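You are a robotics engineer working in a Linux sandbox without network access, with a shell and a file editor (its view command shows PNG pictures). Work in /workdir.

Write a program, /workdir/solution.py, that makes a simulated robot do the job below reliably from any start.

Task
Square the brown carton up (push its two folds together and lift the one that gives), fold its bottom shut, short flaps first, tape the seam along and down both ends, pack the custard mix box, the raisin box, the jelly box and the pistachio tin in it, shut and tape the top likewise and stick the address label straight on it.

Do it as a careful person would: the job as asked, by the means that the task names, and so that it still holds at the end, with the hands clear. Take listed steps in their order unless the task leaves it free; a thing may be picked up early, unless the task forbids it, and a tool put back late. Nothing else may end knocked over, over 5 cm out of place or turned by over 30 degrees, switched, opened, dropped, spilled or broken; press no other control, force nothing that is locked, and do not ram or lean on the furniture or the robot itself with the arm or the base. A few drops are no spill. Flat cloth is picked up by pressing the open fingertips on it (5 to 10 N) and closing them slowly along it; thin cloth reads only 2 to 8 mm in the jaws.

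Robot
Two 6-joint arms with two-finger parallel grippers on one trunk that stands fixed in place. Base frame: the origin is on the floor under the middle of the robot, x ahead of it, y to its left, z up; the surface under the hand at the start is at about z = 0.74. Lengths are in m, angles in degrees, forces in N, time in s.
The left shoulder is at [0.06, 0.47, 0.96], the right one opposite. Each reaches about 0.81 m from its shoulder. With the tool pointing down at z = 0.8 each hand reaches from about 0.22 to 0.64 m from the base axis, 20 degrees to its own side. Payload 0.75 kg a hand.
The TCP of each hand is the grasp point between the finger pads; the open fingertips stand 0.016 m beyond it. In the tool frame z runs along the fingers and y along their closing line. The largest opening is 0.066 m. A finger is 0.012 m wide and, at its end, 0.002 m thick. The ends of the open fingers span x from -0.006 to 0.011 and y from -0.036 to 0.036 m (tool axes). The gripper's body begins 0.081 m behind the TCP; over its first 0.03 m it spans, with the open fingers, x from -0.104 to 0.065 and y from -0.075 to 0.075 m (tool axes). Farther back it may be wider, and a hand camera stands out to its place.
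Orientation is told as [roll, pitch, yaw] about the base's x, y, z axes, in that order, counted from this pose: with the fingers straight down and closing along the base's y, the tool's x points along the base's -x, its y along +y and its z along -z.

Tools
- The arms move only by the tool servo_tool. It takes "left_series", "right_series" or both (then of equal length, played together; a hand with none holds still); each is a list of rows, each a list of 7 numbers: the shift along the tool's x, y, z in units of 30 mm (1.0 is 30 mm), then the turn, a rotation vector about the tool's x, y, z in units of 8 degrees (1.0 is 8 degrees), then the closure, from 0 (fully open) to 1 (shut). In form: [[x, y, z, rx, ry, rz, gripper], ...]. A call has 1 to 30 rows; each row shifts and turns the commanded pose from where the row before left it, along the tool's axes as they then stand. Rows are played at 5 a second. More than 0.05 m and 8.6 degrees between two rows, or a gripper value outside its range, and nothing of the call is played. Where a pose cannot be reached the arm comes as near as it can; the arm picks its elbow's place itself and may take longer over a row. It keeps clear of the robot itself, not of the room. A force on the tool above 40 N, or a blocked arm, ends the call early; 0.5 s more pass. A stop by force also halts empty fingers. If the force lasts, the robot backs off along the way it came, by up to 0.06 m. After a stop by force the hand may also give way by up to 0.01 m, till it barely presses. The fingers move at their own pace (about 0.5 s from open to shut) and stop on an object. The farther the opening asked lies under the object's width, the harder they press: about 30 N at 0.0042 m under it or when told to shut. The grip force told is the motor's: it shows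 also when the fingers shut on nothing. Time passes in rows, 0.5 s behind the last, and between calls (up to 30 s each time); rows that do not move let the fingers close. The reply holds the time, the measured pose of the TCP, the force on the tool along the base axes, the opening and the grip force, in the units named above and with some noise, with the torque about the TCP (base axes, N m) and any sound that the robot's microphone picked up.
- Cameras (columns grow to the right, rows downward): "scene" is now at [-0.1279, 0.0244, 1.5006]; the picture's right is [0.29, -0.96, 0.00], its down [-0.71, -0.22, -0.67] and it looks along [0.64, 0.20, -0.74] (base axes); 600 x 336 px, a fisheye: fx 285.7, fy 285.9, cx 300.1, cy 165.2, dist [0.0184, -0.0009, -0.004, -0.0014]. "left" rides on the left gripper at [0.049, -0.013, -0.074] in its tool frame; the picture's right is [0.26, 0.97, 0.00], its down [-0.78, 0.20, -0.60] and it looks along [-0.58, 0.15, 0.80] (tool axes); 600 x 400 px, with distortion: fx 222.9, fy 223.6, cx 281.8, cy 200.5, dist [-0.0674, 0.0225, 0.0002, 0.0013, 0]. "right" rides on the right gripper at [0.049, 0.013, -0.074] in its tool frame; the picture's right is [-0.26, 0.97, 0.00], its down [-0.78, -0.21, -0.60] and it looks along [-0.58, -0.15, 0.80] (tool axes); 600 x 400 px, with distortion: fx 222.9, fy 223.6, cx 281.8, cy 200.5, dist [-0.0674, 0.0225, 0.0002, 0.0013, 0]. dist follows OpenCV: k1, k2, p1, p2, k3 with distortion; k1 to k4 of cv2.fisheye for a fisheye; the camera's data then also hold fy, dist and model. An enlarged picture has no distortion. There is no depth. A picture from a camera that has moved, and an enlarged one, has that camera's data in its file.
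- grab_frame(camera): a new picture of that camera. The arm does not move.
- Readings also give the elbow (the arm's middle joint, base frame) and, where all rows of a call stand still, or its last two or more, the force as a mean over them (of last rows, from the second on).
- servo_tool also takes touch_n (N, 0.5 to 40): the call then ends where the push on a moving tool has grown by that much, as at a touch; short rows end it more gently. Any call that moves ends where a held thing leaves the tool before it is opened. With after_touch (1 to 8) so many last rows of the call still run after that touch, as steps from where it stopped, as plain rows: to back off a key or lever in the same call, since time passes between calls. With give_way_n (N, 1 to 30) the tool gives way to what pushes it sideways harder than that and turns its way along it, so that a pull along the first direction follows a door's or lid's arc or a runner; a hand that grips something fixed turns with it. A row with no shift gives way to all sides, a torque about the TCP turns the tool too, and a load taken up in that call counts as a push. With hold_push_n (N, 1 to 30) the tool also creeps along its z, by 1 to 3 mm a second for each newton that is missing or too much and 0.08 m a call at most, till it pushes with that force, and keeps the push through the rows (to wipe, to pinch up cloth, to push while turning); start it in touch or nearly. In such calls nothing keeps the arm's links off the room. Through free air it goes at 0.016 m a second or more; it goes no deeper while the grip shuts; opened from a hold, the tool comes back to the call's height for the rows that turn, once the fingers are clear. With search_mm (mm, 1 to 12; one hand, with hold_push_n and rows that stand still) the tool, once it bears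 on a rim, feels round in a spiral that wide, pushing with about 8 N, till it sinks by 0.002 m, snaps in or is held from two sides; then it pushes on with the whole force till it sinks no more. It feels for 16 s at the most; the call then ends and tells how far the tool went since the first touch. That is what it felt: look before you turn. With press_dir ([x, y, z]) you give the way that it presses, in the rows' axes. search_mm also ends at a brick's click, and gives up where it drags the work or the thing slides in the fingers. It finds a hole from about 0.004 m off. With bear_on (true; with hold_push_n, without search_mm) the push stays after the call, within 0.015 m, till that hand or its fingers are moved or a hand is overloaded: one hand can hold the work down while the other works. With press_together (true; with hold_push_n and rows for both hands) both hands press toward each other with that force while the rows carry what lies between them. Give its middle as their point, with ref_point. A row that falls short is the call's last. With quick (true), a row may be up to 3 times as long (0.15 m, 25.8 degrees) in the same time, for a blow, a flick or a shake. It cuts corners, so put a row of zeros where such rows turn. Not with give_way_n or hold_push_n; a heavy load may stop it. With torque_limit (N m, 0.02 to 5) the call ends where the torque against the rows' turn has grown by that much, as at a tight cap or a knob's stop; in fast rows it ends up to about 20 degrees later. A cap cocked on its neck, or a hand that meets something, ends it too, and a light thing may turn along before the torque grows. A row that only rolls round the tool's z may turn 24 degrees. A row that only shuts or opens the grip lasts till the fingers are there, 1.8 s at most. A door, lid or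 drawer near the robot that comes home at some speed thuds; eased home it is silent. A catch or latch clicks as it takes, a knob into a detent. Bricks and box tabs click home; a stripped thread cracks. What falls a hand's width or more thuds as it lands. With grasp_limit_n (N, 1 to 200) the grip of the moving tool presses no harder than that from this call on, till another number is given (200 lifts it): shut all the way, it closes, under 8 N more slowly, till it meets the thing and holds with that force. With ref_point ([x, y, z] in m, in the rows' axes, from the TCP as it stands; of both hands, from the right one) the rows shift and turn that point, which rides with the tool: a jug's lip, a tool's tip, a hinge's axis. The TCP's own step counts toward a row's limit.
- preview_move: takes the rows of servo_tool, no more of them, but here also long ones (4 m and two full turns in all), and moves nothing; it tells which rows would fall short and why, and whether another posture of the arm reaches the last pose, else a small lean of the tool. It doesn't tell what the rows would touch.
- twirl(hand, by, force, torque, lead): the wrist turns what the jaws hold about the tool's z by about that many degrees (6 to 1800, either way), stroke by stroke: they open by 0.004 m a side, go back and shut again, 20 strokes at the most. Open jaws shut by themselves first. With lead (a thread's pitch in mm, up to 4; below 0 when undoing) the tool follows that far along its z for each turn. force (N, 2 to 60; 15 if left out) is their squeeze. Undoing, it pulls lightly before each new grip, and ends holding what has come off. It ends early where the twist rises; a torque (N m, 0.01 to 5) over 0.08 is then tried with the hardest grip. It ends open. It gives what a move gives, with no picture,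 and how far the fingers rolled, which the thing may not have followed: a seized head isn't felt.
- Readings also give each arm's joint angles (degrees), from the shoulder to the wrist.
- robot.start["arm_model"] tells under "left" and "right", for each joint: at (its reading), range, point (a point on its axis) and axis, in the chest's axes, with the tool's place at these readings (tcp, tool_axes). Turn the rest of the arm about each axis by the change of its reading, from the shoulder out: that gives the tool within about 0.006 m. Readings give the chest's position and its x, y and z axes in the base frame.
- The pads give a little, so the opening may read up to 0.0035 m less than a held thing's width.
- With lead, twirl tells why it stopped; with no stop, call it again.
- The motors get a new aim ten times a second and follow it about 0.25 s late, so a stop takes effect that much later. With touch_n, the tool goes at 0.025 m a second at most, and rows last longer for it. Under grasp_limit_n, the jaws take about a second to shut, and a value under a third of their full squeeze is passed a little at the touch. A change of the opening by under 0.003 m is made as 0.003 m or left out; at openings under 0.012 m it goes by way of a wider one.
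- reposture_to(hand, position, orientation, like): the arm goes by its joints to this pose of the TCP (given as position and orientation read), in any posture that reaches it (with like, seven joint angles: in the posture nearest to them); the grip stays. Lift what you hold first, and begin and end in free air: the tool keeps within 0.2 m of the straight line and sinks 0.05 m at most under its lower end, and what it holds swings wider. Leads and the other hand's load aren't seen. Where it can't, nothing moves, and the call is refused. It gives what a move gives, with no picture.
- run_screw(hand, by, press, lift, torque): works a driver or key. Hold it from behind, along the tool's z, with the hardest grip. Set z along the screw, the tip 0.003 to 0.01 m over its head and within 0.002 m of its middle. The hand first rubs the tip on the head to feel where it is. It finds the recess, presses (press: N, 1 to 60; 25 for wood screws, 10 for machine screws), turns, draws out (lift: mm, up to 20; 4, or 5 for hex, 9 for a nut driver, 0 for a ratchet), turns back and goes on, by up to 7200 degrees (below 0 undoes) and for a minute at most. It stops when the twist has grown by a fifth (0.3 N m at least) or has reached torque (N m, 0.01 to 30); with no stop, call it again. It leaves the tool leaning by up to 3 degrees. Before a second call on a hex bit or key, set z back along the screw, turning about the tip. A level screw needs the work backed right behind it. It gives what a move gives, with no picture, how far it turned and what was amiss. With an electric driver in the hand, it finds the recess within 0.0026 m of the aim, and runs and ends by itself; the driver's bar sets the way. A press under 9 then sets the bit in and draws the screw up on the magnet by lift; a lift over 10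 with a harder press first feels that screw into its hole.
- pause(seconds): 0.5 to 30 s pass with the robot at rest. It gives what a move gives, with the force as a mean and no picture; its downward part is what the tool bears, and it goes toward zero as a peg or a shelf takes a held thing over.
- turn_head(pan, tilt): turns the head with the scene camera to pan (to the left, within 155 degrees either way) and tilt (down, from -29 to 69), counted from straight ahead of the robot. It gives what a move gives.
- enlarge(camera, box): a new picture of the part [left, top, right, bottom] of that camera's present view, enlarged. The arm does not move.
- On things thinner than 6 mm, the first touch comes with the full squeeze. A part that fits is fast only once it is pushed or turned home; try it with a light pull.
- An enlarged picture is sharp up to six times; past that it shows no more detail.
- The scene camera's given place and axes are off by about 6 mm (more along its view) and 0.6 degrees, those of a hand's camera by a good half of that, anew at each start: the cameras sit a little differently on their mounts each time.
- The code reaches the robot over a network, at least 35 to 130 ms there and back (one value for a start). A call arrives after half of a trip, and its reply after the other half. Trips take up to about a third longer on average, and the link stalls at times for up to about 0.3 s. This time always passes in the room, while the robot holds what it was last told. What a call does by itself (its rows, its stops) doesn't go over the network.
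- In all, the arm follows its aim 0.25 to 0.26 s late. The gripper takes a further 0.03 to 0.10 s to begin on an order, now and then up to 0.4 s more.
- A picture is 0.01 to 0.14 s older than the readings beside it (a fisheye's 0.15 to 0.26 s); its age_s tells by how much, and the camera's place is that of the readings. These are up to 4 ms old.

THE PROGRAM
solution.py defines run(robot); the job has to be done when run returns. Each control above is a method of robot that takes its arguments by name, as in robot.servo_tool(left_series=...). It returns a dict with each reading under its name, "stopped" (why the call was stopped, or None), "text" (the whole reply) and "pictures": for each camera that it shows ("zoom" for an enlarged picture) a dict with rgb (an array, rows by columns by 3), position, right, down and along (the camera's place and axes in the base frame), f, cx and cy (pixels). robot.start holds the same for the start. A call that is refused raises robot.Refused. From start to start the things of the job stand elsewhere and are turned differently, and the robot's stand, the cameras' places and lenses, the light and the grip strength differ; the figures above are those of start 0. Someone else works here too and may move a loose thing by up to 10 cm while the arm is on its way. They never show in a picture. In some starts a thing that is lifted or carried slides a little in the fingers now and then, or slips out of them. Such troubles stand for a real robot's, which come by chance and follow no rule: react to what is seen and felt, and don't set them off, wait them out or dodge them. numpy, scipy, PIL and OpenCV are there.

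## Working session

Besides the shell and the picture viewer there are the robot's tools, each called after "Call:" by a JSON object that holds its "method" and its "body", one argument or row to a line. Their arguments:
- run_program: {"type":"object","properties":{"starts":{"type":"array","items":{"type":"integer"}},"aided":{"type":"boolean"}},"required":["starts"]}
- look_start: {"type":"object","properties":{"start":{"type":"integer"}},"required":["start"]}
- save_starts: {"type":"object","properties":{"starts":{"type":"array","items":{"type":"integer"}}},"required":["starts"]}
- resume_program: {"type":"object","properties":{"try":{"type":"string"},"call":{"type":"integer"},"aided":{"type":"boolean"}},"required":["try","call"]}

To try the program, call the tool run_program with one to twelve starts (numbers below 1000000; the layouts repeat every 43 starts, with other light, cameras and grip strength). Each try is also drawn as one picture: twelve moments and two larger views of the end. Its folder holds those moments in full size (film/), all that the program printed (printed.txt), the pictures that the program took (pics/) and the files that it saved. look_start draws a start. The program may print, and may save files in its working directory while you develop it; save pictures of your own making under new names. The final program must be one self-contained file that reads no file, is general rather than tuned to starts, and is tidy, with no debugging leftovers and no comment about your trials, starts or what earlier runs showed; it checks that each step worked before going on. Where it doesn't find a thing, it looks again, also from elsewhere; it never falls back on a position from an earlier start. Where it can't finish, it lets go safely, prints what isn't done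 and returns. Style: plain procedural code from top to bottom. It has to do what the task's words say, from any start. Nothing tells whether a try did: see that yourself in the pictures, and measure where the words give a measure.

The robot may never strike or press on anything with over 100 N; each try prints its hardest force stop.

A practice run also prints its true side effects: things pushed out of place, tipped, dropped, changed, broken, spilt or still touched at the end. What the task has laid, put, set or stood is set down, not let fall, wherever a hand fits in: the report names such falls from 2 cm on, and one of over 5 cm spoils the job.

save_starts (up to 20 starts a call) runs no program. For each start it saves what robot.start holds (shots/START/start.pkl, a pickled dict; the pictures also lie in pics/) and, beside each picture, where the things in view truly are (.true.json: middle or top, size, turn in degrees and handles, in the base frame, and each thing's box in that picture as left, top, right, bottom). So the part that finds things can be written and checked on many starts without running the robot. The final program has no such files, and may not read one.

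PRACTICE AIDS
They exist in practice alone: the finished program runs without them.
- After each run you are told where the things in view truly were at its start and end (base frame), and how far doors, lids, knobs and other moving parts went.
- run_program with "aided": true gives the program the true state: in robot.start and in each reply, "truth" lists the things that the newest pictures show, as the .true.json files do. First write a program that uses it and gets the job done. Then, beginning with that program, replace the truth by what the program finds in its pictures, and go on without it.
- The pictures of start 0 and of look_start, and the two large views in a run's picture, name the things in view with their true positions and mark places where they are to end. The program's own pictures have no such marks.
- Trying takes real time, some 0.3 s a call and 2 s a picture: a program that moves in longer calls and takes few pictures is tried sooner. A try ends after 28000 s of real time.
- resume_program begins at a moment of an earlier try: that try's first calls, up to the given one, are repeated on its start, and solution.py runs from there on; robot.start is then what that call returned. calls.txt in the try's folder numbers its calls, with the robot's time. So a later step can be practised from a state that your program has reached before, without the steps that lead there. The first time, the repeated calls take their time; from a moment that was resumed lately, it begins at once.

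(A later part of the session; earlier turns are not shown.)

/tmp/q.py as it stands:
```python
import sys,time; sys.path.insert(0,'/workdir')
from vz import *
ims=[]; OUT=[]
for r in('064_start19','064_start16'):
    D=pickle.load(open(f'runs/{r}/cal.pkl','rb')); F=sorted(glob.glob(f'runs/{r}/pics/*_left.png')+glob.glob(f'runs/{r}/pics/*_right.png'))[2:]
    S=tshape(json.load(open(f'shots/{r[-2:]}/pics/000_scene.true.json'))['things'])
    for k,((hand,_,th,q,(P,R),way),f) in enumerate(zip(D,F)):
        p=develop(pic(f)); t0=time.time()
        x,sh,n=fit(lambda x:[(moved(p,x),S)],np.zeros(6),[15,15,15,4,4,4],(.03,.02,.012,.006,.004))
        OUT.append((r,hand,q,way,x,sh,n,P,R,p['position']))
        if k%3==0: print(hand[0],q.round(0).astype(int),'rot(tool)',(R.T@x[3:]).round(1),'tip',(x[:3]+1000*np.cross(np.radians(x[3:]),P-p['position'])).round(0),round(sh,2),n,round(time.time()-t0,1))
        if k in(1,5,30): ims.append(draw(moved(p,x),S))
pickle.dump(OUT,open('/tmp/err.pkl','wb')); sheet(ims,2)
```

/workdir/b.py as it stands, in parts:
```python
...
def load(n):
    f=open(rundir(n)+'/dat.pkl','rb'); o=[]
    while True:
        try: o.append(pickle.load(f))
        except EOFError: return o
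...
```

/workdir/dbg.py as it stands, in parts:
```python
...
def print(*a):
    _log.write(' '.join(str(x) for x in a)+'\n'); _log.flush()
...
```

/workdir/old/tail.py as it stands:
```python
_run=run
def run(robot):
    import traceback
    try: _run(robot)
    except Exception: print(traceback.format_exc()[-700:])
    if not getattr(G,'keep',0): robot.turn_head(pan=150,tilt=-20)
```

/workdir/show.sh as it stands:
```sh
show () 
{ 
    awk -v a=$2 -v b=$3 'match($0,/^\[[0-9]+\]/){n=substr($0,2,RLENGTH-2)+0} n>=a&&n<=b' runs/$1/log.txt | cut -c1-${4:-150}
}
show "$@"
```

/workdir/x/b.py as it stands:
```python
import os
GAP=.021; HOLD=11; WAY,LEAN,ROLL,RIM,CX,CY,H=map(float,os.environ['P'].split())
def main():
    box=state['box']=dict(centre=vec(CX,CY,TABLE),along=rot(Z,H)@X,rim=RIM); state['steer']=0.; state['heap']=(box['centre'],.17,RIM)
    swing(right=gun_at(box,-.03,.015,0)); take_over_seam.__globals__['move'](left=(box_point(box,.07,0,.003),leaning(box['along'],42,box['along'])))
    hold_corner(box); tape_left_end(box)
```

```bash
cd /workdir && cat s/30_carton.py
```

```text
# ---------------------------------------------------------------- the carton

LENGTH, WIDTH, WALL, FLAP = 0.21, 0.15, 0.106, 0.075
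BOTTOM_UP, UPRIGHT, SHUT = WALL + FLAP, WALL + 0.001, 0.003


def carton_shape(numbers, rim, lying=False):
    """The numbers are the place, the shear and the inward angles of the left, right, far and near upper flap.

    A lying carton has its rim towards the robot, and its place is under the middle of that rim.
    """
    middle, along = frame_at(numbers)
    ahead = np.cross(along, Z)
    foot, across, up = (middle + ahead * rim + Z * 0.078, Z, -ahead) if lying else (middle, ahead, Z)
    across = across * cos(numbers[3]) + along * sin(numbers[3])
    shape = [np.array([foot + along * u + across * v + up * w
                       for u in (-0.108, 0.108) for v in (-0.0775, 0.0775) for w in (0.002, rim)])]
    for angle, out, half, side, span, length in zip(
            numbers[4:], (along, -along, across, -across), (0.107, 0.107, 0.077, 0.077),
            (across, across, along, along), (0.0715, 0.0715, 0.103, 0.103), (0.073, 0.073, 0.079, 0.079)):
        shape.append(np.array([foot + up * rim + out * half + side * span * s + (up * cos(angle) - out * sin(angle)) * r
                               for s in (-1, 1) for r in (0, length)]))
    return [('brown', corners) for corners in shape]


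def find_carton(*guesses):
    """The carton, as the best fitting guess of (place, rim, flaps, lying); `flaps` is empty when it is shut."""
    def model(place, rim, flaps, lying):
        return (lambda numbers: carton_shape(numbers, rim + SHUT * (len(flaps) == 0), lying), vec(*place, 0, *flaps),
                [0.01, 0.01, 5, 10 if lying and rim == BOTTOM_UP else 3] + [10] * len(flaps))

    best = guesses[0]
    if len(guesses) > 1:
        best = max(guesses, key=lambda guess: match('scene', *model(*guess), 0.13, guess[0][2] + TURNS)[1])
    (shape_at, guess, spread), (_, rim, flaps, lying) = model(*best), best
    numbers = find('carton', shape_at, guess, spread, least=0.58)
    centre, along = frame_at(numbers)
    state['heap'] = (centre, 0.2, 0.16) if lying else (centre, 0.17, rim + FLAP * bool(len(flaps)))
    state['guesses'] = [(numbers[:3], rim, numbers[4:], lying)]
    state['box'] = {'centre': centre, 'along': along, 'rim': rim, 'place': numbers[:3], 'shear': numbers[3],
                    'flaps': numbers[4:], 'open': (numbers[6:] < 45).any(), 'lying': lying, 'shape': shape_at(numbers)}
    return state['box']


def expect(place, rim, flaps=(0, 0, 0, 0), lying=False):
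    """Notes how the next deed should leave the carton."""
    state['guesses'].append((place, rim, flaps, lying))


def find_again():
    """The carton, as it was last seen or as it is expected."""
    return find_carton(*state['guesses'])


def check_unmoved(what, shape):
    if not lies_at([close_up(grab('scene'), shape)], shape):
        raise RuntimeError(f'the {what} is no longer where it was')


def leaning(towards, degrees, x):
    """Tool axes with the fingers down and the hand leaning towards a level direction."""
    return tool_axes(-Z * cos(degrees) - towards * sin(degrees), x)


def find_flat(near):
    """Place of the flat carton, with its heading pointing away from the printed wall."""
    place = find_thing('carton', near)
    picture = close_up(grab('scene'), flat_shape(place))
    middle, along = frame_at(place, TABLE + 0.008)
    u, v = np.meshgrid(np.arange(0.05, 0.15, 0.001), np.arange(-0.035, 0.035, 0.001))
    walls = [sample(picture['value'], project(picture, middle + side * along * u[..., None] + np.cross(along, Z) * v[..., None]))
             for side in (-1, 1)]
    ink = [np.nanmean(np.abs(np.diff(np.log(wall + 0.02)))) for wall in walls]
    print('ink', np.round(ink, 4))
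    place = place + vec(0, 0, 180 * (ink[1] > ink[0]))
    return measure([picture], flat_shape, place, (0.01, 0.01, 5))[0]


def carry_flat(place, goal):
    """Takes the flat carton between the fingertips, by two opposite edges, and slides it towards the goal."""
    turn = wrap(goal[2] - place[2])
    quarters = np.round((90 - np.clip(turn / 2, -40, 40) - place[2]) / 90)
    first, half = wrap(place[2] + 90 * quarters), 0.13 if quarters % 2 else 0.18
    turn = np.clip(first + turn, 42, 138) - first
    shift = np.append(goal[:2] - place[:2], turn)
    at_thin_fold = {0: 'left', 2: 'right'}.get(quarters % 4)
    aside = np.clip(0.27 - place[0] + half * abs(cos(first)) + 0.03, 0, 0.07)

    def hands(share, out=0.0, up=0.0, force=0.0):
        middle, across = frame_at(vec(*place[:2], first) + shift * share, TABLE + up)
        ahead = np.cross(across, Z)
        poses = {hand: in_reach(hand, middle + ahead * aside + across * SIDE[hand] * (half + 0.002 + out)
                                + Z * (0.002 if hand == at_thin_fold else 0.005), tool_axes(-Z, -ahead)) for hand in HANDS}
        return dict(poses, push={hand: -across * SIDE[hand] * force - Z * 2.5 * (hand == at_thin_fold and up == 0) for hand in HANDS})

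    arms['left']['grip'] = arms['right']['grip'] = 1.0
    swing(**hands(0, 0.012, 0.12))
    move(**hands(0, 0.012, 0.025), speed=0.02)
    settle(*HANDS)
    if lies_at([close_up(grab('scene'), flat_shape(place))], flat_shape(place)):
        move(**hands(0, 0.012), speed=0.008, free=False)
        for share in np.linspace(0, 1, 2 + int(abs(turn) / 15)):
            move(**hands(share, force=6), speed=0.008, turn=3, free=False)
            brief(f'carry {share:.1f} {T("back wall")["centre"]} {T("inside")["yaw"]}')
            if np.linalg.norm(read_pose('left')[0] - read_pose('right')[0]) < 2 * half - 0.008:
                break
        move(**hands(share, 0.012), speed=0.006, free=False)
    move(shifted('left', Z * 0.14), shifted('right', Z * 0.14), speed=0.02)


def goods_edge():
    return min(shape_of(name, state['places'][name])[0][1][:, 1].min() for name in GOODS)


def fold_travel(place):
    """How far the left fold has to go to the right while the carton rises, to leave the left hand room."""
    middle, along = frame_at(place)
    return np.clip((middle + along * 0.18)[1] - min(-0.04, goods_edge() - 0.175), 0.03, 0.125)


def room_at(place):
    """The least gap that the flat carton and the hands at its folds would have at that place."""
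    middle, along = frame_at(place)
    solids = [corners[::len(corners) // 16 + 1] for name in (*GOODS, 'tape gun') for _, corners in shape_of(name, state['places'][name])]
    points = np.vstack([np.linspace(corners[:, None], corners[None], 5).reshape(-1, 3) for corners in solids]) - middle
    u, v = points @ along, np.abs(points @ np.cross(along, Z))
    gaps = [np.maximum(np.abs(u - centre) - length, v - width).min() for centre, length, width in ((-0.04, 0.29, 0.03), (0.01, 0.2, 0.14))]
    foot = middle + along * (0.18 - fold_travel(place))
    return min(*gaps, 0.712 - np.linalg.norm((foot - shoulder('left'))[:2]))


def lay_ready():
    """Brings the flat carton to where both hands can work on it. Gives its place."""
    goal = max((vec(x, y, angle) for x in np.arange(0.36, 0.42, 0.01) for y in np.arange(-0.26, -0.04, 0.01) for angle in range(81, 104, 4)),
               key=lambda place: min(room_at(place), 0.018) - np.abs(place - (0.395, -0.12, 93)) @ (0.03, 0.01, 0.0002))
    place = state['places']['carton']
    for _ in range(7):
        place = find_flat(place)
        print('flat', place, room_at(place), 'goal', goal, room_at(goal))
        if (np.abs(wrap(place - goal)) < (0.025, 0.04, 11)).all() and room_at(place) > min(room_at(goal), 0.014) - 0.009:
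            return place
        if np.linalg.norm(place[:2] - shoulder('left')[:2]) > 0.86:
            place = shove('right', place, (0.36, 0.26), 0.1)
        else:
            carry_flat(place, goal)
            park(*HANDS)
            place = goal
    raise RuntimeError('the flat carton cannot be brought into place')


def at_folds(place, angle, force=0.0, share=0.0, left_tilt=22, right_tilt=35, level=0.009, out=0.0, up=0.0):
    """The hands at the folds of the tube that has risen by that angle; the right fold lies between the parted fingers."""
    middle, along = frame_at(place)
    ahead = np.cross(along, Z)
    foot = middle + along * (0.18 - fold_travel(place) * share)
    rise = (Z * sin(angle) - along * cos(angle)) * np.interp(angle, (30, 55), (0, 0.008))
    fold = foot - along * (LENGTH + WIDTH * cos(angle)) + Z * (np.interp(angle, (9, 45), (level, 0.006)) + WIDTH * sin(angle))
    parted = (along * cos(right_tilt) + Z * sin(right_tilt)) * 0.012
    return {'left': in_reach('left', foot + rise + along * (0.002 + out) + Z * (0.001 + up), leaning(along, left_tilt, -ahead)),
            'right': (fold + parted - along * out + Z * up, leaning(-along, right_tilt, -ahead)),
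            'push': {'left': -along * min(force, 15) - Z * (2 + 0.17 * force) * (angle < 25 and up == 0),
                     'right': unit(foot - fold) * force}}


def squeeze(place, angle, force, *details, **more):
    """Pushes the folds together, and gives how far apart the hands are then."""
    move(**at_folds(place, angle, force, *details, **more), speed=0.008 if angle else 0.004, free=False)
    span = np.linalg.norm(read_pose('left')[0] - read_pose('right')[0])
    LAST.clear(); brief(f'sq {angle} {force} w={wall()} span={span*1000:.0f}/{np.linalg.norm(arms["left"]["aim"][0] - arms["right"]["aim"][0])*1000:.0f}')
    if angle < 50 and force > 5 and span < np.linalg.norm(arms['left']['aim'][0] - arms['right']['aim'][0]) - 0.014:
        raise RuntimeError('a fingertip has slipped off its fold')
    return span


def lift_fold(place):
    """Pushes the folds of the flat carton together and lifts the right one, harder and at other heights till it gives."""
    along = frame_at(place)[1]
    for level, force in ((0.008, 20), (0.01, 22), (0.007, 24)):
        move(**at_folds(place, 0, level=level, out=0.011), speed=0.008, free=False)
        squeeze(place, 0, 3, level=level)
        flat = squeeze(place, 0, force, level=level)
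        squeeze(place, 9, force, level=level)
        squeeze(place, 20, force - 3, level=level)
        if squeeze(place, 30, 12, 0, 22, 40, level) < flat - 0.003:
            return
        move(shifted('left', along * 0.012), shifted('right', -along * 0.03), speed=0.008, free=False)
    raise RuntimeError('the fold does not give')


def square_up(place):
    """Raises the tube between the two hands and bends it past square, so that it stays."""
    middle, along = frame_at(place)
    ahead, corner = np.cross(along, Z), middle + along * (0.18 - fold_travel(place) - LENGTH) + Z * 0.004
    risen = place[3] if len(place) > 3 else 0

    def lean_on(angle, force):
        tips = corner + WIDTH * (Z * sin(angle) - along * cos(angle)) + (along * cos(15) + Z * sin(15)) * 0.012
        move(right=(tips, leaning(-along, 15, -ahead)), speed=0.01, push={'right': unit(along * 0.2 - Z) * force}, free=False)
        brief(f'lean {angle} w={wall()}')

    arms['left']['grip'], arms['right']['grip'] = 1.0, 0.7
    swing(**at_folds(place, risen, out=0.011, up=0.15))
    move(**at_folds(place, risen, out=0.011, up=0.018))
    check_unmoved('carton', flat_shape(place))
    if risen:
        move(**at_folds(place, risen - 3, out=0.011), speed=0.008, free=False)
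        squeeze(place, risen - 3, 3, 0, 22, 40)
    else:
        lift_fold(place)
    for stage in ((30, 6, 0, 22, 40), (45, 6, 0.1, 22, 45), (54, 4, 0.45, 24, 48), (62, 4, 0.75, 30, 50), (75, 3, 0.95, 44, 50),
                  (90, 3, 1, 46, 40), (96, 3, 1, 46, 30)):
        if stage[0] > (risen or 30):
            squeeze(place, *stage)
    lean_on(98, 14)
    move(left=[shifted('left', along * 0.06 + Z * 0.08),
               in_reach('left', corner + along * 0.41 + Z * 0.25, leaning(along, 22, -ahead))], speed=0.02)
    for angle, force in ((110, 10), (122, 6), (134, 5)):
        lean_on(angle, force)
    pause(10)
    for angle in (120, 105, 97):
        lean_on(angle, 1)
    move(right=shifted('right', Z * 0.03), speed=0.008)
    move(right=shifted('right', Z * 0.1))


def stand_up(box, goal):
    """Takes the open carton by the long flap that ends up on the far side, and stands it at the goal."""
    along, ahead = box['along'], np.cross(box['along'], Z)
    turn = wrap(goal[2] - box['place'][2])
    middle, goal_along = frame_at(goal)
    last_edge = middle - np.cross(goal_along, Z) * WIDTH / 2
    if box['lying']:
        first_edge = box['centre'] + along * WIDTH / 2 * sin(box['shear']) + ahead * box['rim']
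        stages = [(angle, 1 - cos(angle), min(1, angle / 60), lift)
                  for angle, lift in zip(range(0, 91, 10), (0, 0, 0.005, 0.01, 0.012, 0.012, 0.012, 0.012, 0.01, 0.006))]
    else:
        first_edge = box['centre'] - ahead * WIDTH / 2
        stages = [(90, 0, 0, 0), (90, 0, 0, 0.006), (90, 1, 1, 0.006)]

    def grasp(angle, shifted_by, turned_by, lift, back=0.0):
        side = rot(Z, turn * turned_by) @ along
        tube = rot(side, angle) @ np.column_stack([np.cross(side, Z), side, Z])
        hinge = first_edge + (last_edge - first_edge) * shifted_by + tube @ vec(-box['rim'], 0, WIDTH + 0.005)
        fingers = rot(side, max(18, angle + 2)) @ np.cross(side, Z)
        return hinge + Z * lift - fingers * (0.019 + back), tool_axes(fingers, -side)

    arms['right']['grip'] = 0.0
    swing(right=grasp(*stages[0][:3], 0.1 * box['lying'], 0.095))
    move(right=grasp(*stages[0], 0.095), speed=0.02)
    check_unmoved('carton', box['shape'])
    move(right=grasp(*stages[0]), speed=0.015)
    pinch_card('right')
    move(right=[grasp(*stage) for stage in stages[1:]], speed=0.015, turn=5)
    move(right=grasp(90, 1, 1, -0.002), speed=0.004, free=False)
    jaws(right=0)
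    move(right=shifted('right', Z * 0.09), speed=0.02)


def pinch_card(hand):
    jaws(**{hand: 1}, grasp_limit_n=200)
    brief(f'pinch {read_gap(hand)}')
    if not 0.0012 < read_gap(hand) < 0.006:
        raise RuntimeError('the fingers have missed the flap')


def box_point(box, u, v, z):
    """A point by its place along the seam, across it and over the rim."""
    return box['centre'] + box['along'] * u + np.cross(box['along'], Z) * v + Z * (box['rim'] + z)


def gap_offset(box):
    """How far the gap between the short flaps lies to the left of the right hand, seen by the edge of the flap under it."""
    picture, lengths, widths = grab('right'), np.arange(-0.04, 0, 0.0005), np.arange(-0.035, -0.015, 0.002)
    points = read_pose('right')[0] + box['along'] * lengths[:, None, None] + np.cross(box['along'], Z) * widths[:, None]
    card = sample(np.log(picture['value'] + 0.03) + likeness(picture, 'brown'), project(picture, points)).mean(1)
    fall = -5 * ndimage.gaussian_filter1d(card, 2, order=1, mode='nearest')
    print('  gap', round(lengths[fall.argmax()] * 1000 + 31, 1), round(fall.max(), 2))
    offset = lengths[fall.argmax()] + 0.031
    if not fall.max() > 0.4 or offset < -0.0047:
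        raise RuntimeError('the right short flap has slipped from under the finger')
    return offset


def fold_short_flaps(box):
    """Folds both short flaps in at once, and leaves the open right hand on the two of them."""
    along = box['along']
    ahead = np.cross(along, Z)
    aside = rot(Z, 4) @ along

    def left(angle, radius, v=0.0, out=0.0):
        u = LENGTH / 2 + 0.005 * cos(angle) - radius * sin(angle) + out
        return box_point(box, u, v, radius * cos(angle) - 0.002), leaning(aside, 55, -aside)

    def right(angle, v=0.0, out=0.0, radius=0.064):
        u = 0.033 - LENGTH / 2 - 0.003 * cos(angle) + (radius + 0.003) * sin(angle) - out
        return box_point(box, u, v, radius * cos(angle) - 0.002), tool_axes(-Z, -ahead)

    arms['left']['grip'], arms['right']['grip'] = 1.0, 0.0
    swing(left(0, 0.13, out=0.03), right(0, out=0.025, radius=0.13))
    check_unmoved('carton', box['shape'])
    move(left(0, 0.06, out=0.02), right(0, out=0.02), speed=0.015)
    settle(*HANDS)
    for left_angle, radius, right_angle, v in ((0, 0.06, 0, 0), (20, 0.06, 20, 0), (45, 0.056, 40, 0), (70, 0.05, 55, 0.015),
                                               (97, 0.045, 70, 0.03), (97, 0.045, 94, 0.03)):
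        force = 3.0 * (left_angle > 0)
        move(left(left_angle, radius, -v), right(right_angle, v), speed=0.006, free=False,
             push={'left': (-along * cos(left_angle) - Z * sin(left_angle)) * force * 1.2,
                   'right': (along * cos(right_angle) - Z * sin(right_angle)) * force})
        brief(f'{left_angle} {fl(box)}')
    for enough in (0.0017, 0.0022, 0.0032, 0.0042, 0.0042):
        offset = gap_offset(box)
        if offset < enough:
            break
        move(right=shifted('right', along * max(0.002, offset - 0.001)), speed=0.004, free=False, push={'right': -Z * 3})
    else:
        raise RuntimeError('the fingers do not reach from one short flap to the other')
    move(left=[shifted('left', along * 0.01 + Z * 0.03), shifted('left', along * 0.09 + Z * 0.06)], speed=0.015)
    brief(fl(box))


def fold_long_flaps(box):
    """Turns the near flap over the short ones, folds the far one and leaves the open right hand on the seam."""
    along = box['along']
    ahead = np.cross(along, Z)

    def pinch(angle, back=0.0):
        up = Z * cos(angle) + ahead * sin(angle)
        fingers = -up * cos(75) - along * sin(75)
        return box_point(box, 0.064, -WIDTH / 2 - 0.002, 0) + up * 0.046 - fingers * back, tool_axes(fingers, -up)

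    def astride(z):
        return box_point(box, -0.005, 0, z), leaning(-along, 15, along)

    def far(angle, radius, lean, out=0.0):
        tip = box_point(box, -0.005, WIDTH / 2 + 0.004 - radius * sin(angle) + out, radius * cos(angle) + 0.002 * sin(angle))
        return tip - (ahead * cos(lean) - Z * sin(lean)) * 0.033, rot(along, lean) @ astride(0)[1]

    arms['left']['grip'] = 0.0
    far_open, near_open = box['flaps'][2:]
    swing(left=pinch(near_open, 0.08), flipped=['left'])
    settle('left')
    move(left=pinch(near_open), speed=0.015)
    pinch_card('left')
    for first, last in ((near_open, 36), (36, 56)):
        move(left=[pinch(angle) for angle in np.linspace(first, last, 5)], turn=4, free=False)
        brief(f'near {last} {fl(box)}')
        if np.linalg.norm(read_pose('left')[0] - arms['left']['aim'][0]) > 0.0095:
            raise RuntimeError('a short flap is in the way of the long one')
    move(right=[shifted('right', Z * 0.11), far(far_open, 0.1, 0, 0.02), far(far_open, 0.06, 15, 0.02)], speed=0.02)
    brief(fl(box))
    for angle, radius, lean in ((far_open, 0.06, 15), (far_open / 2 + 8, 0.06, 15), (15, 0.062, 15), (30, 0.062, 15), (42, 0.062, 15), (52, 0.057, 8)):
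        force = (-ahead * cos(angle) - Z * sin(angle)) * 6.2 * (angle > far_open)
        move(arms['left']['aim'], far(angle, radius, lean), speed=0.006, free=False,
             push={'left': -force * vec(1, 1, 0) - Z * 6, 'right': force - Z * 2 * (angle > 10)})
        LAST.clear(); brief(f'{angle} {fl(box)}')
    move(arms['left']['aim'], astride(0.034), speed=0.006, free=False, push={'right': -Z * 8 - ahead * 3, 'left': ahead * 2})
    LAST.clear(); brief(fl(box))
    jaws(left=0.65)
    move(left=pinch(52, 0.1), speed=0.015)
    brief(fl(box))
    move(right=astride(0.002), speed=0.006, free=False, push={'right': -Z * 16})
    brief(fl(box))


def take_over_seam(box):
    """The open left hand holds both long flaps down, and the right one lets go."""
    def astride(z, out=0.0):
        return box_point(box, 0.07 + out, 0, z), leaning(box['along'], 42, box['along'])

    arms['left']['grip'] = 0.0
    swing(left=astride(0.06, 0.06))
    move(left=astride(0.02), speed=0.02)
    move(left=astride(0.003), speed=0.006, free=False, push={'left': -Z * 14})
    arms['left']['holds'] = 'flaps'
    move(right=shifted('right', Z * 0.01), speed=0.005, free=False)
    move(right=shifted('right', Z * 0.06 - box['along'] * 0.04), speed=0.02)


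def slide(box, goal):
    """Slides the standing carton between the open hands, each astride one of two opposite corners."""
    turn = wrap(goal[2] - box['place'][2])
    height = box['rim'] - 0.035

    def hands(share, out=0.0, up=0.0, force=0.0):
        along = rot(Z, turn * share) @ box['along']
        middle = box['centre'] + (frame_at(goal)[0] - box['centre']) * share + Z * (height + up)
        corner = along * 0.11 + np.cross(along, Z) * 0.077
        way = rot(Z, -45) @ along
        tips = corner + way * (out - 0.033)
        return {'left': in_reach('left', middle + tips + along * up, leaning(way, 55, way)),
                'right': in_reach('right', middle - tips, leaning(-way, 17, -way)),
                'push': {'left': -unit(corner) * force, 'right': unit(corner) * force}}

    arms['left']['grip'] = arms['right']['grip'] = 0.0
    swing(**hands(0, 0.045, 0.07))
    check_unmoved('carton', box['shape'])
    move(**hands(0, 0.045), speed=0.02)
    move(**hands(0, force=3), speed=0.008, free=False)
    for share in (0.25, 0.5, 0.75, 1):
        move(**hands(share, force=3), speed=0.01, turn=3, free=False, wait=int(share))
        brief(fl(box))
    move(**hands(1, 0.045), speed=0.012, free=False)
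    move(**hands(1, 0.045, 0.07))


def tip_over(box):
    """Lays the carton on its far wall: the left hand presses its foot down, the right one leads its near top edge."""
    along = box['along']
    ahead = np.cross(along, Z)
    foot = box['centre'] + ahead * 0.077

    def astride(angle, back=0.0):
        skew = 30 + angle * 0.38
        tips = ahead * (0.033 * cos(skew) - 0.154) + Z * (0.185 - 0.033 * sin(skew)) - along * 0.015
        lean = rot(along, angle - skew)
        return in_reach('right', foot + rot(along, angle) @ tips + lean @ Z * (0.002 + back), lean @ leaning(-along, 50, along))

    def press(angle, up=0.0):
        tip = along * 0.025 - ahead * 0.018 + Z * (0.185 + up)
        return in_reach('left', foot + rot(along, angle) @ tip, leaning(along, 45, along))

    arms['left']['grip'], arms['right']['grip'] = 0.85, 0.0
    swing(press(0, 0.05), astride(0, 0.07))
    check_unmoved('carton', box['shape'])
    move(press(0, 0.015), astride(0, 0.01), speed=0.01)
    move(left=press(0), speed=0.005, free=False, push={'left': -Z * 6})
    for angle in (6, 12, 18, 24):
        move(press(angle), astride(angle), speed=0.006, free=False, wait=0,
             push={'left': rot(along, angle) @ -Z * (6 - angle / 8)})
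    move(left=[press(24, 0.03), shifted('left', along * 0.15 + Z * 0.08 - ahead * 0.06)], speed=0.02)
    for angle in range(30, 91, 10):
        move(right=astride(angle), speed=0.01, turn=4, free=False, wait=0)
    move(right=shifted('right', Z * 0.05 + ahead * 0.01), speed=0.01)
    move(right=shifted('right', Z * 0.04 - ahead * 0.12))


def spread_flaps(box):
    """Bends both long flaps outwards, so that a hand fits between them."""
    along = box['along']
    ahead = np.cross(along, Z)

    def hands(angle, inside=0.0, up=0.0, force=0.0):
        v, z = WIDTH / 2 - 0.004 + 0.06 * sin(angle) - inside, 0.06 * cos(angle) + 0.003 * sin(angle) + up
        return {'left': (box_point(box, 0.066 + up, v, z), leaning(along, 43, along)),
                'right': (box_point(box, 0.06, -v, z), leaning(-along, 20, along)),
                'push': {hand: (ahead * SIDE[hand] * cos(angle) - Z * sin(angle)) * force for hand in HANDS}}

    arms['left']['grip'] = arms['right']['grip'] = 1.0
    swing(**hands(0, 0.02, 0.06))
    check_unmoved('carton', box['shape'])
    move(**hands(0, 0.02), speed=0.015)
    for angle in (0, 20, 40, 58):
        move(**hands(angle, force=3 * (angle > 0)), speed=0.008, free=False)
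        brief(f'{angle} {fl(box)}')
    pause(8)
    move(**hands(25, 0.02), speed=0.01, free=False)
    move(**hands(25, 0.02, 0.08))
    brief(fl(box))
```

```bash
cd /workdir && cat s/60_label.py && ls x && cat b.py ed.py && cat x/k.py | head -120
```

```text
# ---------------------------------------------------------------- the label
# Its place is the middle of its free end, and its heading points to the other end.

FEEDER, LABEL_PINCH, LABEL_ASIDE = TABLE + 0.075, 0.017, -0.032


def label_shape(place, height=FEEDER, slopes=(0, 0, 0)):
    """The label as three strips, each with its own slope."""
    end, along = frame_at(place, height)
    ends = np.cumsum([end] + [(along * cos(slope) - Z * sin(slope)) * 0.038 for slope in slopes], 0)
    return [('white', np.array([point + np.cross(Z, along) * v for point in pair for v in (-0.038, 0.038)]))
            for pair in zip(ends, ends[1:])]


def label_grip(hand, point, along, tilt, slip=np.zeros(3)):
    """The fingertips one over the other, pointing along the label; `slip` is their shift and turn in its plane."""
    frame = rot(np.cross(Z, along), tilt) @ rot(Z, heading(along))
    return point + frame @ vec(*slip[:2], 0), frame @ rot(Z, slip[2]) @ tool_axes(X, Y * SIDE[hand])


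def label_skew(hand, place):
    """How far the hand turns from the label's length, so that its wrist bends to the side."""
    bearing = heading(frame_at(place)[0] - shoulder(hand))
    return SIDE[hand] * np.clip(14 - SIDE[hand] * wrap(place[2] - bearing), 0, 30)


def take_label(place):
    """Pinches the end that juts out of the feeder and peels the label off."""
    def grip(hand, depth, up=0.0, tilt=22):
        end, along = frame_at(place, FEEDER)
        return label_grip(hand, end + along * depth + Z * up, along, tilt, vec(0, 0, label_skew(hand, place)))

    peel = ((0.016, 0.015, 18), (0.02, 0.03, 10), (0.028, 0.05, 8))
    for _ in range(4):
        hand = 'left' if all(allowed(solve('left', grip('left', *stage))) for stage in ((0.02,), *peel)) else 'right'
        arms[hand]['grip'] = 0.0
        swing(**{hand: grip(hand, -0.05, 0.06)})
        move(**{hand: grip(hand, -0.012, 0.004)}, speed=0.015)
        settle(hand)
        if lies_at([close_up(grab('scene'), label_shape(place))], label_shape(place)):
            approach(hand, grip(hand, 0.015))
            settle(hand)
            jaws(**{hand: 1}, grasp_limit_n=200)
            move(**{hand: [grip(hand, *stage) for stage in peel]}, speed=0.006, free=False)
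            move(**{hand: grip(hand, -0.12, 0.13, 8)}, speed=0.015)
            if not lies_at([close_up(grab('scene'), label_shape(place))], label_shape(place), 0.88):
                arms[hand].update(holds='label', load=np.array([(x, y, 0.1) for x in (-0.07, 0.07) for y in (-0.04, 0.04)]))
                state['label'] = hand, label_skew(hand, place)
                return
            jaws(**{hand: 0})
        move(**{hand: grip(hand, -0.08, 0.08)}, speed=0.02)
        park(hand)
        place = find('label', label_shape, place)
    raise RuntimeError('the label cannot be taken from its feeder')


def press_label(hand, box, places):
    """Presses on the label at these places along the seam, and stays on the last one."""
    def over(u, up):
        axes = leaning(box['along'] * SIDE[hand], 22 if hand == 'right' else 42, box['along'])
        return {hand: in_reach(hand, box_point(box, u, LABEL_ASIDE, SHUT + up), axes)}

    arms[hand]['grip'] = 0.35
    swing(**over(places[0], 0.06))
    for before, u in zip(places[:1] + places, places):
        move(**over(before, 0.014), speed=0.01, free=False)
        move(**over(u, 0.014), speed=0.01, free=False, wait=0)
        move(**over(u, 0), speed=0.005, free=False, push={hand: -Z * 8})


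def lift_off(hand):
    move(**{hand: shifted(hand, Z * 0.014)}, speed=0.01, free=False)
    move(**{hand: shifted(hand, Z * 0.055)})
    park(hand)


def stick_label(box, hand, skew):
    """Lays the label along the near half of the top; the other hand pins it there, and the right one presses the rest on."""
    other, along = HANDS[hand == 'left'], box['along'] * -SIDE[hand]
    middle, slip = box_point(box, 0, LABEL_ASIDE, SHUT), vec(0, 0, skew)

    def hold(height, tilt, up=0.0):
        point = middle + along * (0.06 - np.sqrt(0.096 ** 2 - height ** 2)) + Z * (height + up)
        return {hand: label_grip(hand, point, along, tilt, slip)}

    swing(**hold(0.045, 8, 0.06))
    move(**hold(0.045, 8, 0.008), speed=0.012)
    settle(hand)
    check_unmoved('carton', box['shape'])
    tips = read_pose(hand)[0]
    wanted = vec(*(tips - along * LABEL_PINCH)[:2], heading(along), 24, 29)
    found = sight('scene', lambda numbers: label_shape(numbers, tips[2] + 0.003, (8, *numbers[3:])), wanted,
                  (0.004, 0.004, 6, 6, 6), 0.02, wanted[2] + np.arange(-24, 25, 6))
    if found is None:
        raise RuntimeError('the label is not seen in the hand')
    offset = rot(Z, -found[2]) @ (tips - frame_at(found)[0])
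    slip = vec(offset[0] - LABEL_PINCH, offset[1], skew + wanted[2] - found[2])
    print('slip', slip)
    for height, tilt in ((0.045, 8), (0.03, 14), (0.018, 25), (0.009, 36)):
        move(**hold(height, tilt), speed=0.005, turn=3)
    arms[hand]['holds'] = 'stuck label'
    press_label(other, box, [u * SIDE[other] for u in (0.045, 0.022, 0)])
    release(hand, 0.8)
    move(**{hand: shifted(hand, Z * 0.012 - along * 0.03)}, speed=0.004, free=False)
    move(**{hand: shifted(hand, Z * 0.04 - along * 0.04)}, speed=0.015)
    park(hand)
    lift_off(other)
    press_label('right', box, [u * SIDE[hand] for u in (0.022, 0.047)])
    lift_off('right')


def check_label(box):
    end = box_point(box, 0.057, LABEL_ASIDE, SHUT)
    wanted = vec(*end[:2], heading(-box['along']))
    found = find('label', lambda place: label_shape(place, end[2]), wanted, reach=0.04)
    if abs(wrap(found[2] - wanted[2], 180)) > 6:
        raise RuntimeError('the label sits askew')
a.py
b.py
c.py
d.py
g.py
h.py
k.py
p.py
q.py
track.py
v.py
#!/usr/bin/env python3
"""b.py EXPERIMENT [RUN CALL]: build solution.py; CALL counts as in the log of that run; prints the resume arguments"""
import sys,glob,pickle,os,re
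def rundir(n): return glob.glob(f"/workdir/runs/{n}" if "_" in n else f"/workdir/runs/{int(n):03d}_*")[0]
def load(n):
    f=open(rundir(n)+'/dat.pkl','rb'); o=[]
    while True:
        try: o.append(pickle.load(f))
        except EOFError: return o
def offset(n):
    m=re.search(r'^BASE=(\d+)',open(rundir(n)+'/solution.py').read(),re.M); return int(m.group(1)) if m else 0
def sources(): return ''.join(open(f).read()+'\n\n' for f in sorted(glob.glob('/workdir/s/*.py')))
if __name__=='__main__':
    src=sources()+open('dbg.py').read()
    for f in sys.argv[1].split(','): src+=open('x/'+f+'.py').read()
    if len(sys.argv)>2:
        assert int(sys.argv[3])<=load(sys.argv[2])[-1][0], 'beyond the end'
        d=[x for x in load(sys.argv[2]) if x[0]<=int(sys.argv[3])][-1]; base=offset(sys.argv[2])+int(sys.argv[3])
        src+=f"\nBASE={base}\nSAVED='{pickle.dumps((d[1],d[4],d[3])).hex()}'\n"; pickle.dump(d,open('/tmp/from.pkl','wb'))
        print('resume',os.path.basename(rundir(sys.argv[2])),base)
    elif os.path.exists('/tmp/from.pkl'): os.remove('/tmp/from.pkl')
    src+=open('tail.py').read(); compile(src,'s','exec'); open('solution.py','w').write(src)
import glob
def rep(old,new,count=1):
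    hits=[f for f in sorted(glob.glob('/workdir/s/*.py')) if old in open(f).read()]
    n=sum(open(f).read().count(old) for f in hits)
    assert n==count,(n,old)
    for f in hits:
        s=open(f).read(); open(f,'w').write(s.replace(old,new))
def fn(name,new):
    import re
    for f in sorted(glob.glob('/workdir/s/*.py')):
        s=open(f).read(); m=re.search(r'^def '+name+r'\(.*?(?=^\S|\Z)',s,re.S|re.M)
        if m:
            m=re.search(r'^def '+name+r'\([^\n]*\n(?:(?:[ \t][^\n]*)?\n)*',s,re.M)
            tail='\n\n' if m.end()<len(s) else ''
            open(f,'w').write(s[:m.start()]+(new.strip('\n')+'\n'+tail if new.strip() else '')+s[m.end():]); return
    raise KeyError(name)
def where(): return '<'.join(f'{f.name}:{f.lineno}' for f in traceback.extract_tb(__import__('sys').exc_info()[2])[::-1][:5])
def inbox(n):
    t=TR[n]; c,u,a=truebox(); o=vec(*t['centre'])-c; return f"IN {n[:4]} uvz={ints(vec(o@u,o@a,o[2])*1000)} yaw={wrap(t['yaw']-heading(u),180):.0f} tilt={t.get('tilt')}"
def lab():
    t=TR['address label']; c,u,a=truebox(); o=vec(*t['centre'])-c
    return f"LAB uvz={ints(vec(o@u,o@a,o[2])*1000)} yaw={wrap(t['yaw']-heading(u),90):.0f} tilt={t.get('tilt')} z={t['foot_top_z']} c={ints(c[:2]*1000)}"
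def stages(a=0,b=99):
    for i,s in list(enumerate(STEPS))[a:b]:
        print(f'== {i} {s[0]} [{CALL[0]}] t={state["reply"]["time_s"]}')
        if not achieve(*s): print('GAVE UP'); return
    print(f'== END [{CALL[0]}] t={state["reply"]["time_s"]}'); state['keep']=True
```

```bash
cd /workdir && cat dbg.py tail.py x/a.py x/q.py clean.py head.txt; ./show.sh 101_start47 625 640 260
```

```text
# ======== debugging layer
import pickle, traceback, copy
np.set_printoptions(precision=4, suppress=True, linewidth=220)
_log=open('log.txt','w'); _dat=open('dat.pkl','wb'); TR={}; CALL=[0]
def print(*a):
    _log.write(' '.join(str(x) for x in a)+'\n'); _log.flush()
class Spy:
    def __init__(s,r): s.r=r; s.start=r.start; s.Refused=r.Refused; s.take(r.start)
    def take(s,r):
        if 'truth' in r: TR.update({t['name']:t for t in r['truth']})
    def __getattr__(s,n):
        def f(**k):
            dump()
            r=getattr(s.r,n)(**k); CALL[0]+=1; s.take(r)
            short=[(a,b) for a,b in r.items() if 'out of reach' in a]
            if short: print('SHORT',CALL[0],short)
            if r.get('stopped'): print('STOP',CALL[0],r['stopped'][:110])
            std=('heard','right joints','left joints','time_s','left_','right_','chest','head','pictures','text','truth','stopped','taken')
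            o={a:b for a,b in r.items() if not a.startswith(std+('stops so far',))}
            if o and n!='enlarge': print('   R',CALL[0],str(o)[:200])
            return r
        return f
def dump():
    if 'reply' in state:
        keep={k:v for k,v in state.items() if k not in('robot','reply') and not k.startswith('pic')}
        pickle.dump((CALL[0],copy.deepcopy(arms),{k:v for k,v in state['reply'].items() if k not in('pictures','text','arm_model')},dict(TR),keep),_dat); _dat.flush()
LAST={}
def ints(v): return ','.join(str(int(round(x))) for x in v)
def brief(tag=''):
    s=f'[{CALL[0]}] {tag}'
    for h in HANDS:
        p,R=read_pose(h); c=arms[h]['aim']
        if np.linalg.norm(LAST.get(h,0)-c[0])>1e-4: s+=f' |{h[0]} '+ints((p-Z*TABLE)*1000)+' e'+ints((p-c[0])*1000)+' F'+ints(read_force(h))
        LAST[h]=c[0]
    print(s)
def T(n=''): return TR['brown carton'+(' '+n if n else '')]
def has(n): return 'brown carton '+n in TR
def wall():
    for n,t in TR.items():
        if 'wall' in n: return t['now'] if 'back' not in n else round(180-t['now'],1)
def fl(w='bottom'):
    if isinstance(w,dict): w='top' if w['rim']<.15 else 'bottom'
    if not has('inside'): return ''
    return ' '.join(f"{n[0]}={T(n+f' {w} flap')['now']:.0f}" for n in('left','right','front','back') if has(n+f' {w} flap'))+f" w={wall()} c={ints(vec(*T('inside')['top'])*1000)} {T('inside')['yaw']:.0f}"
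def truebox():
    t=T('inside'); u=vec(-cos(t['yaw']),-sin(t['yaw']),0); u*=np.sign(u[1]); c=vec(*t['top']); c[2]=TABLE
    return c+u*(-.075*cos(wall())),u,np.cross(u,Z)
def tr(*names):
    for n,t in TR.items():
        if not names or any(x in n for x in names): print('   T',{k:v for k,v in t.items() if k not in('box','shut_open','moves')})
def shot(point,half=70,cam='scene'):
    p=grab(cam); return enlarge(p,point,half/p['f']*np.linalg.norm(point-p['position']))
def restore():
    if 'SAVED' in globals():
        a,k,t=pickle.loads(bytes.fromhex(SAVED)); [arms[h].update(a[h]) for h in a]; state.update(k)
        for n,v in t.items(): TR.setdefault(n,v)
def tbox(rim):
    c,u,_=truebox(); return dict(centre=c,along=u,rim=rim)

NSEEN=[0]
def seen(p,shape_at,numbers,share,count):
    shape=shape_at(numbers); im=p['rgb'].copy(); f,n=contour(p,shape,4)
    if f:
        for u,v in project(p,contour_points(shape,f)): cv2.circle(im,(int(round(u)),int(round(v))),1,(0,255,255),-1)
    NSEEN[0]+=1; cv2.imwrite(f'seen_{NSEEN[0]:02}.jpg',im[...,::-1]); numbers=np.array(numbers)
    print(f'[{CALL[0]}] seen {NSEEN[0]} {p["camera"]}',ints(numbers[:2]*1000),np.round(numbers[2:],1),f'{share:.2f}',count)

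def gun_note(tag):
    if 'red tape gun' not in TR or 'box' not in state: return brief(tag)
    t=TR['red tape gun']; c=vec(*t['centre']); d=unit(c-vec(*t['handles'][0])); P,R=read_pose('right'); hint=R@held_gun(state['gun'])[1][:,2]; best=None
    for a in np.arange(0,360,.5):
        n=rot(d,a)@unit(np.cross(d,X+Y*.1)); gx=rot(n,-10.3)@d
        e=abs(np.degrees(np.arccos(np.clip(n[2],-1,1)))-t['tilt'])+2*(1-n@hint)+abs(wrap(heading(gx)-t['yaw'],180))*.02
        if best is None or e<best[0]: best=(e,np.column_stack([gx,np.cross(n,gx),n]))
    M=best[1]; b,u,a=truebox(); o=c+M@ROLLER-b-Z*state['box']['rim']; e=P-arms['right']['aim'][0]; E=np.array([u,a,Z])
    print(f"[{CALL[0]}] {tag} true={ints(E@o*1000)} dR={ints(rotvec((R@held_gun(state['gun'])[1]).T@M))} c={ints(b[:2]*1000)}")

def run(robot):
    robot=Spy(robot)
    try:
        wake_up(robot); restore(); main()
    except Exception: print(traceback.format_exc()[-800:])
    dump()
    if not state.get('keep'): robot.r.turn_head(pan=150,tilt=-20)
def main(): stages()
def main():
    box=state['box']; along=box['along']
    def look(n):
        p=grab('scene'); z=enlarge(p,box_point(box,-0.09,0,0.06),0.17); cv2.imwrite(f'z{n}.jpg',z['rgb'][...,::-1]); cv2.imwrite(f'r{n}.jpg',grab('right')['rgb'][...,::-1]); tr('gun')
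    roll(box,-0.096,0.024,-10,along); look(1)
    roll(box,-0.096,0.015,-5,along*2-Z*11); look(2)
#!/usr/bin/env python3
"""clean.py: the final solution.py, without the logging"""
import re,b,ast,builtins
head=open('/workdir/head.txt').read()
out=[]
for line in b.sources().split('\n'):
    t=line.strip()
    if t.startswith("print(f'TROUBLE"): line=line[:len(line)-len(t)]+"print(f'Trouble while trying to {name}: {trouble}')"
    elif re.match(r"print\('(Not done|Done)",t): pass
    elif re.match(r"(LAST\.clear\(\); )?(brief|print|seen|gun_note)\(|for p in pictures: seen",t): continue
    out.append(line)
src=head+re.sub(r'\n{4,}','\n\n\n','\n'.join(out)).rstrip()+'\n'
tree=ast.parse(src); known=set(dir(builtins)); used={}
for n in ast.walk(tree):
    if isinstance(n,ast.FunctionDef): known.add(n.name)
    elif isinstance(n,ast.arg): known.add(n.arg)
    elif isinstance(n,ast.alias): known.add(n.asname or n.name)
    elif isinstance(n,ast.ExceptHandler) and n.name: known.add(n.name)
    elif isinstance(n,ast.Name):
        if isinstance(n.ctx,ast.Store): known.add(n.id)
        else: used[n.id]=used.get(n.id,0)+1
print('unknown',set(used)-known)
for f in tree.body:
    if isinstance(f,ast.FunctionDef):
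        if f.name not in used and f.name!='run': print('unused function',f.name)
        ld={n.id for n in ast.walk(f) if isinstance(n,ast.Name) and isinstance(n.ctx,ast.Load)}
        st={n.id for n in ast.walk(f) if isinstance(n,ast.Name) and isinstance(n.ctx,ast.Store)}|{n.arg for n in ast.walk(f) if isinstance(n,ast.arg)}
        if st-ld-{'_'}: print('unused in',f.name,st-ld-{'_'})
    elif isinstance(f,ast.Assign):
        for n in ast.walk(f):
            if isinstance(n,ast.Name) and isinstance(n.ctx,ast.Store) and n.id not in used and n.id.isupper(): print('unused',n.id)
open('/workdir/solution.py','w').write(src); print(len(src.split('\n')),'lines, longest',max(map(len,src.split('\n'))))
"""Squares a flat carton up, shuts and tapes its bottom, packs it, shuts and tapes its top and labels it.

Things are found by fitting their outlines to the pictures. The list STEPS at the end gives the order of the work;
each step checks its result, and is begun anew where it has gone wrong.
"""
[625] 15 l=88 r=88 f=20 b=59 w=89.8 c=374,-229,748 -61 |l 310,-190,132 e1,1,0 F-6,0,10 |r 399,-218,171 e-5,-2,-5 F10,5,-2
[626] 30 l=88 r=88 f=32 b=60 w=89.8 c=373,-230,748 -62 |l 310,-190,133 e1,0,0 F-5,-2,9 |r 389,-225,166 e-2,-1,-4 F11,5,0
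[627] 42 l=88 r=88 f=43 b=60 w=89.8 c=373,-230,748 -62 |l 310,-190,132 e0,0,0 F-4,-4,10 |r 382,-230,159 e0,-1,-4 F10,6,2
[628] 52 l=88 r=88 f=53 b=60 w=89.8 c=373,-230,748 -62 |l 310,-190,132 e1,0,0 F-3,-4,10 |r 375,-234,148 e-3,-3,0 F5,2,7
[629] l=88 r=88 f=57 b=58 w=89.8 c=373,-230,748 -62 |l 309,-191,134 e0,0,1 F-2,-1,4 |r 374,-234,140 e-3,-2,-1 F4,1,7
[631] l=88 r=88 f=57 b=56 w=89.8 c=373,-230,748 -62 |l 279,-98,152 e1,0,1 F2,-5,-5
[632] l=90 r=90 f=90 b=89 w=89.8 c=373,-230,748 -62 |r 374,-235,110 e-3,-3,1 F-6,-5,27
SHORT 633 [('left hand out of reach, approached as far as the arm can', "row 11 (row 11: the arm can't take that pose from this posture; short by 0.023 m and 6.0 degrees)")]
   R 633 {'left hand out of reach, approached as far as the arm can': "row 11 (row 11: the arm can't take that pose from this posture; short by 0.023 m and 6.0 degrees)"}
[640] seen 65 scene 372,-229 [118.5  -0.9] 0.70 112
```

```bash
cd /workdir && grep -H '^SHORT' runs/0[89]*/log.txt runs/1*/log.txt | cut -c1-230 | head -40; ls runs | wc -l; python3 - <<'E'
import b,numpy as np
np.set_printoptions(precision=1,suppress=True,linewidth=200)
d=b.load('101_start47')
for x in d:
    if 629<=x[0]<=638: print(x[0],x[2]['left_joint angles'],x[1]['left']['joints'],x[2]['time_s'])
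E
```

```text
runs/080_start0/log.txt:SHORT 130 [('left hand out of reach, approached as far as the arm can', "row 13 (row 13: the arm can't take that pose from this posture; short by 0.005 m and 7.0 degrees)")]
runs/080_start17/log.txt:SHORT 144 [('left hand out of reach, approached as far as the arm can', 'row 9 (row 9: joint 6 at its end (1 is at the shoulder); short by 0.022 m and 4.0 degrees)')]
runs/082_start1/log.txt:SHORT 422 [('left hand out of reach, approached as far as the arm can', "row 8 (row 8: the arm can't take that pose from this posture; short by 0.009 m and 3.0 degrees)")]
runs/082_start15/log.txt:SHORT 166 [('left hand out of reach, approached as far as the arm can', "row 13 (row 13: the arm can't take that pose from this posture; short by 0.002 m and 3.0 degrees)")]
runs/089_start8/log.txt:SHORT 548 [('left hand out of reach, approached as far as the arm can', "row 5 (row 5: the arm would meet the robot's body; short by 0.005 m and 0.0 degrees)")]
runs/093_start21/log.txt:SHORT 497 [('left hand out of reach, approached as far as the arm can', "row 10 (row 10: the arm can't take that pose from this posture; short by 0.01 m and 4.0 degrees)")]
runs/093_start25/log.txt:SHORT 133 [('left hand out of reach, approached as far as the arm can', "row 15 (row 15: the arm can't take that pose from this posture; short by 0.004 m and 7.0 degrees)")]
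runs/093_start26/log.txt:SHORT 141 [('left hand out of reach, approached as far as the arm can', "row 14 (row 14: the arm can't take that pose from this posture; short by 0.004 m and 6.0 degrees)")]
runs/093_start27/log.txt:SHORT 156 [('left hand out of reach, approached as far as the arm can', 'row 8 (row 8: joint 6 at its end (1 is at the shoulder); short by 0.01 m and 2.0 degrees)')]
runs/093_start7/log.txt:SHORT 491 [('left hand out of reach, approached as far as the arm can', "row 8 (row 8: the arm can't take that pose from this posture; short by 0.009 m and 3.0 degrees)")]
runs/095_start25/log.txt:SHORT 139 [('left hand out of reach, approached as far as the arm can', "row 15 (row 15: the arm can't take that pose from this posture; short by 0.004 m and 6.0 degrees)")]
runs/101_start2/log.txt:SHORT 172 [('left hand out of reach, approached as far as the arm can', "row 15 (row 15: the arm can't take that pose from this posture; short by 0.002 m and 3.0 degrees)")]
runs/101_start45/log.txt:SHORT 172 [('left hand out of reach, approached as far as the arm can', "row 15 (row 15: the arm can't take that pose from this posture; short by 0.001 m and 3.0 degrees)")]
runs/101_start47/log.txt:SHORT 633 [('left hand out of reach, approached as far as the arm can', "row 11 (row 11: the arm can't take that pose from this posture; short by 0.023 m and 6.0 degrees)")]
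runs/101_start47/log.txt:SHORT 690 [('left hand out of reach, approached as far as the arm can', "row 2 (row 2: the arm can't take that pose from this posture; short by 0.014 m and 3.0 degrees)")]
runs/101_start47/log.txt:SHORT 692 [('left hand out of reach, approached as far as the arm can', "row 1 (row 1: the arm can't take that pose from this posture; short by 0.007 m and 1.0 degrees)")]
runs/101_start55/log.txt:SHORT 517 [('left hand out of reach, approached as far as the arm can', "row 10 (row 10: the arm can't take that pose from this posture; short by 0.009 m and 6.0 degrees)")]
175
629 [68.8, 51.2, 0.0, 80.6, -13.3, -36.0, 63.7] [ 67.6  50.6  81.3  -9.9 -33.9  64.4] 1153.2
630 [68.7, 51.2, 0.0, 80.6, -13.3, -36.1, 63.4] [ 67.6  50.6  81.3  -9.9 -33.9  64.4] 1154.2
631 [68.2, 36.0, 0.0, 108.7, -10.5, -48.0, 55.9] [ 67.   35.2 109.5  -7.7 -45.7  57.5] 1156.4
632 [68.2, 36.0, 0.0, 108.8, -10.5, -48.0, 55.9] [ 67.   35.2 109.5  -7.7 -45.7  57.5] 1158.5
633 [69.6, 26.1, 0.0, 89.3, -21.8, 0.2, 36.6] [ 68.5  33.   78.8 -11.6  26.9  16.3] 1161.4
634 [69.2, 40.1, 0.0, 67.3, 2.4, 7.8, 13.2] [67.7 48.5 58.2 -8.9 31.8 12.8] 1163.1
635 [70.2, 47.5, 0.0, 63.0, 2.8, 10.2, 12.5] [67.7 49.8 59.1 -9.5 29.6 13.5] 1164.6
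636 [70.3, 47.5, 0.0, 63.0, 2.5, 10.2, 12.7] [67.7 49.8 59.1 -9.5 29.6 13.5] 1165.8
637 [70.4, 47.5, 0.0, 62.9, 2.5, 10.2, 12.7] [67.7 49.8 59.1 -9.5 29.6 13.5] 1167.5
638 [70.4, 47.6, 0.0, 62.8, 2.5, 10.2, 12.7] [67.7 49.8 59.1 -9.5 29.6 13.5] 1172.1
```

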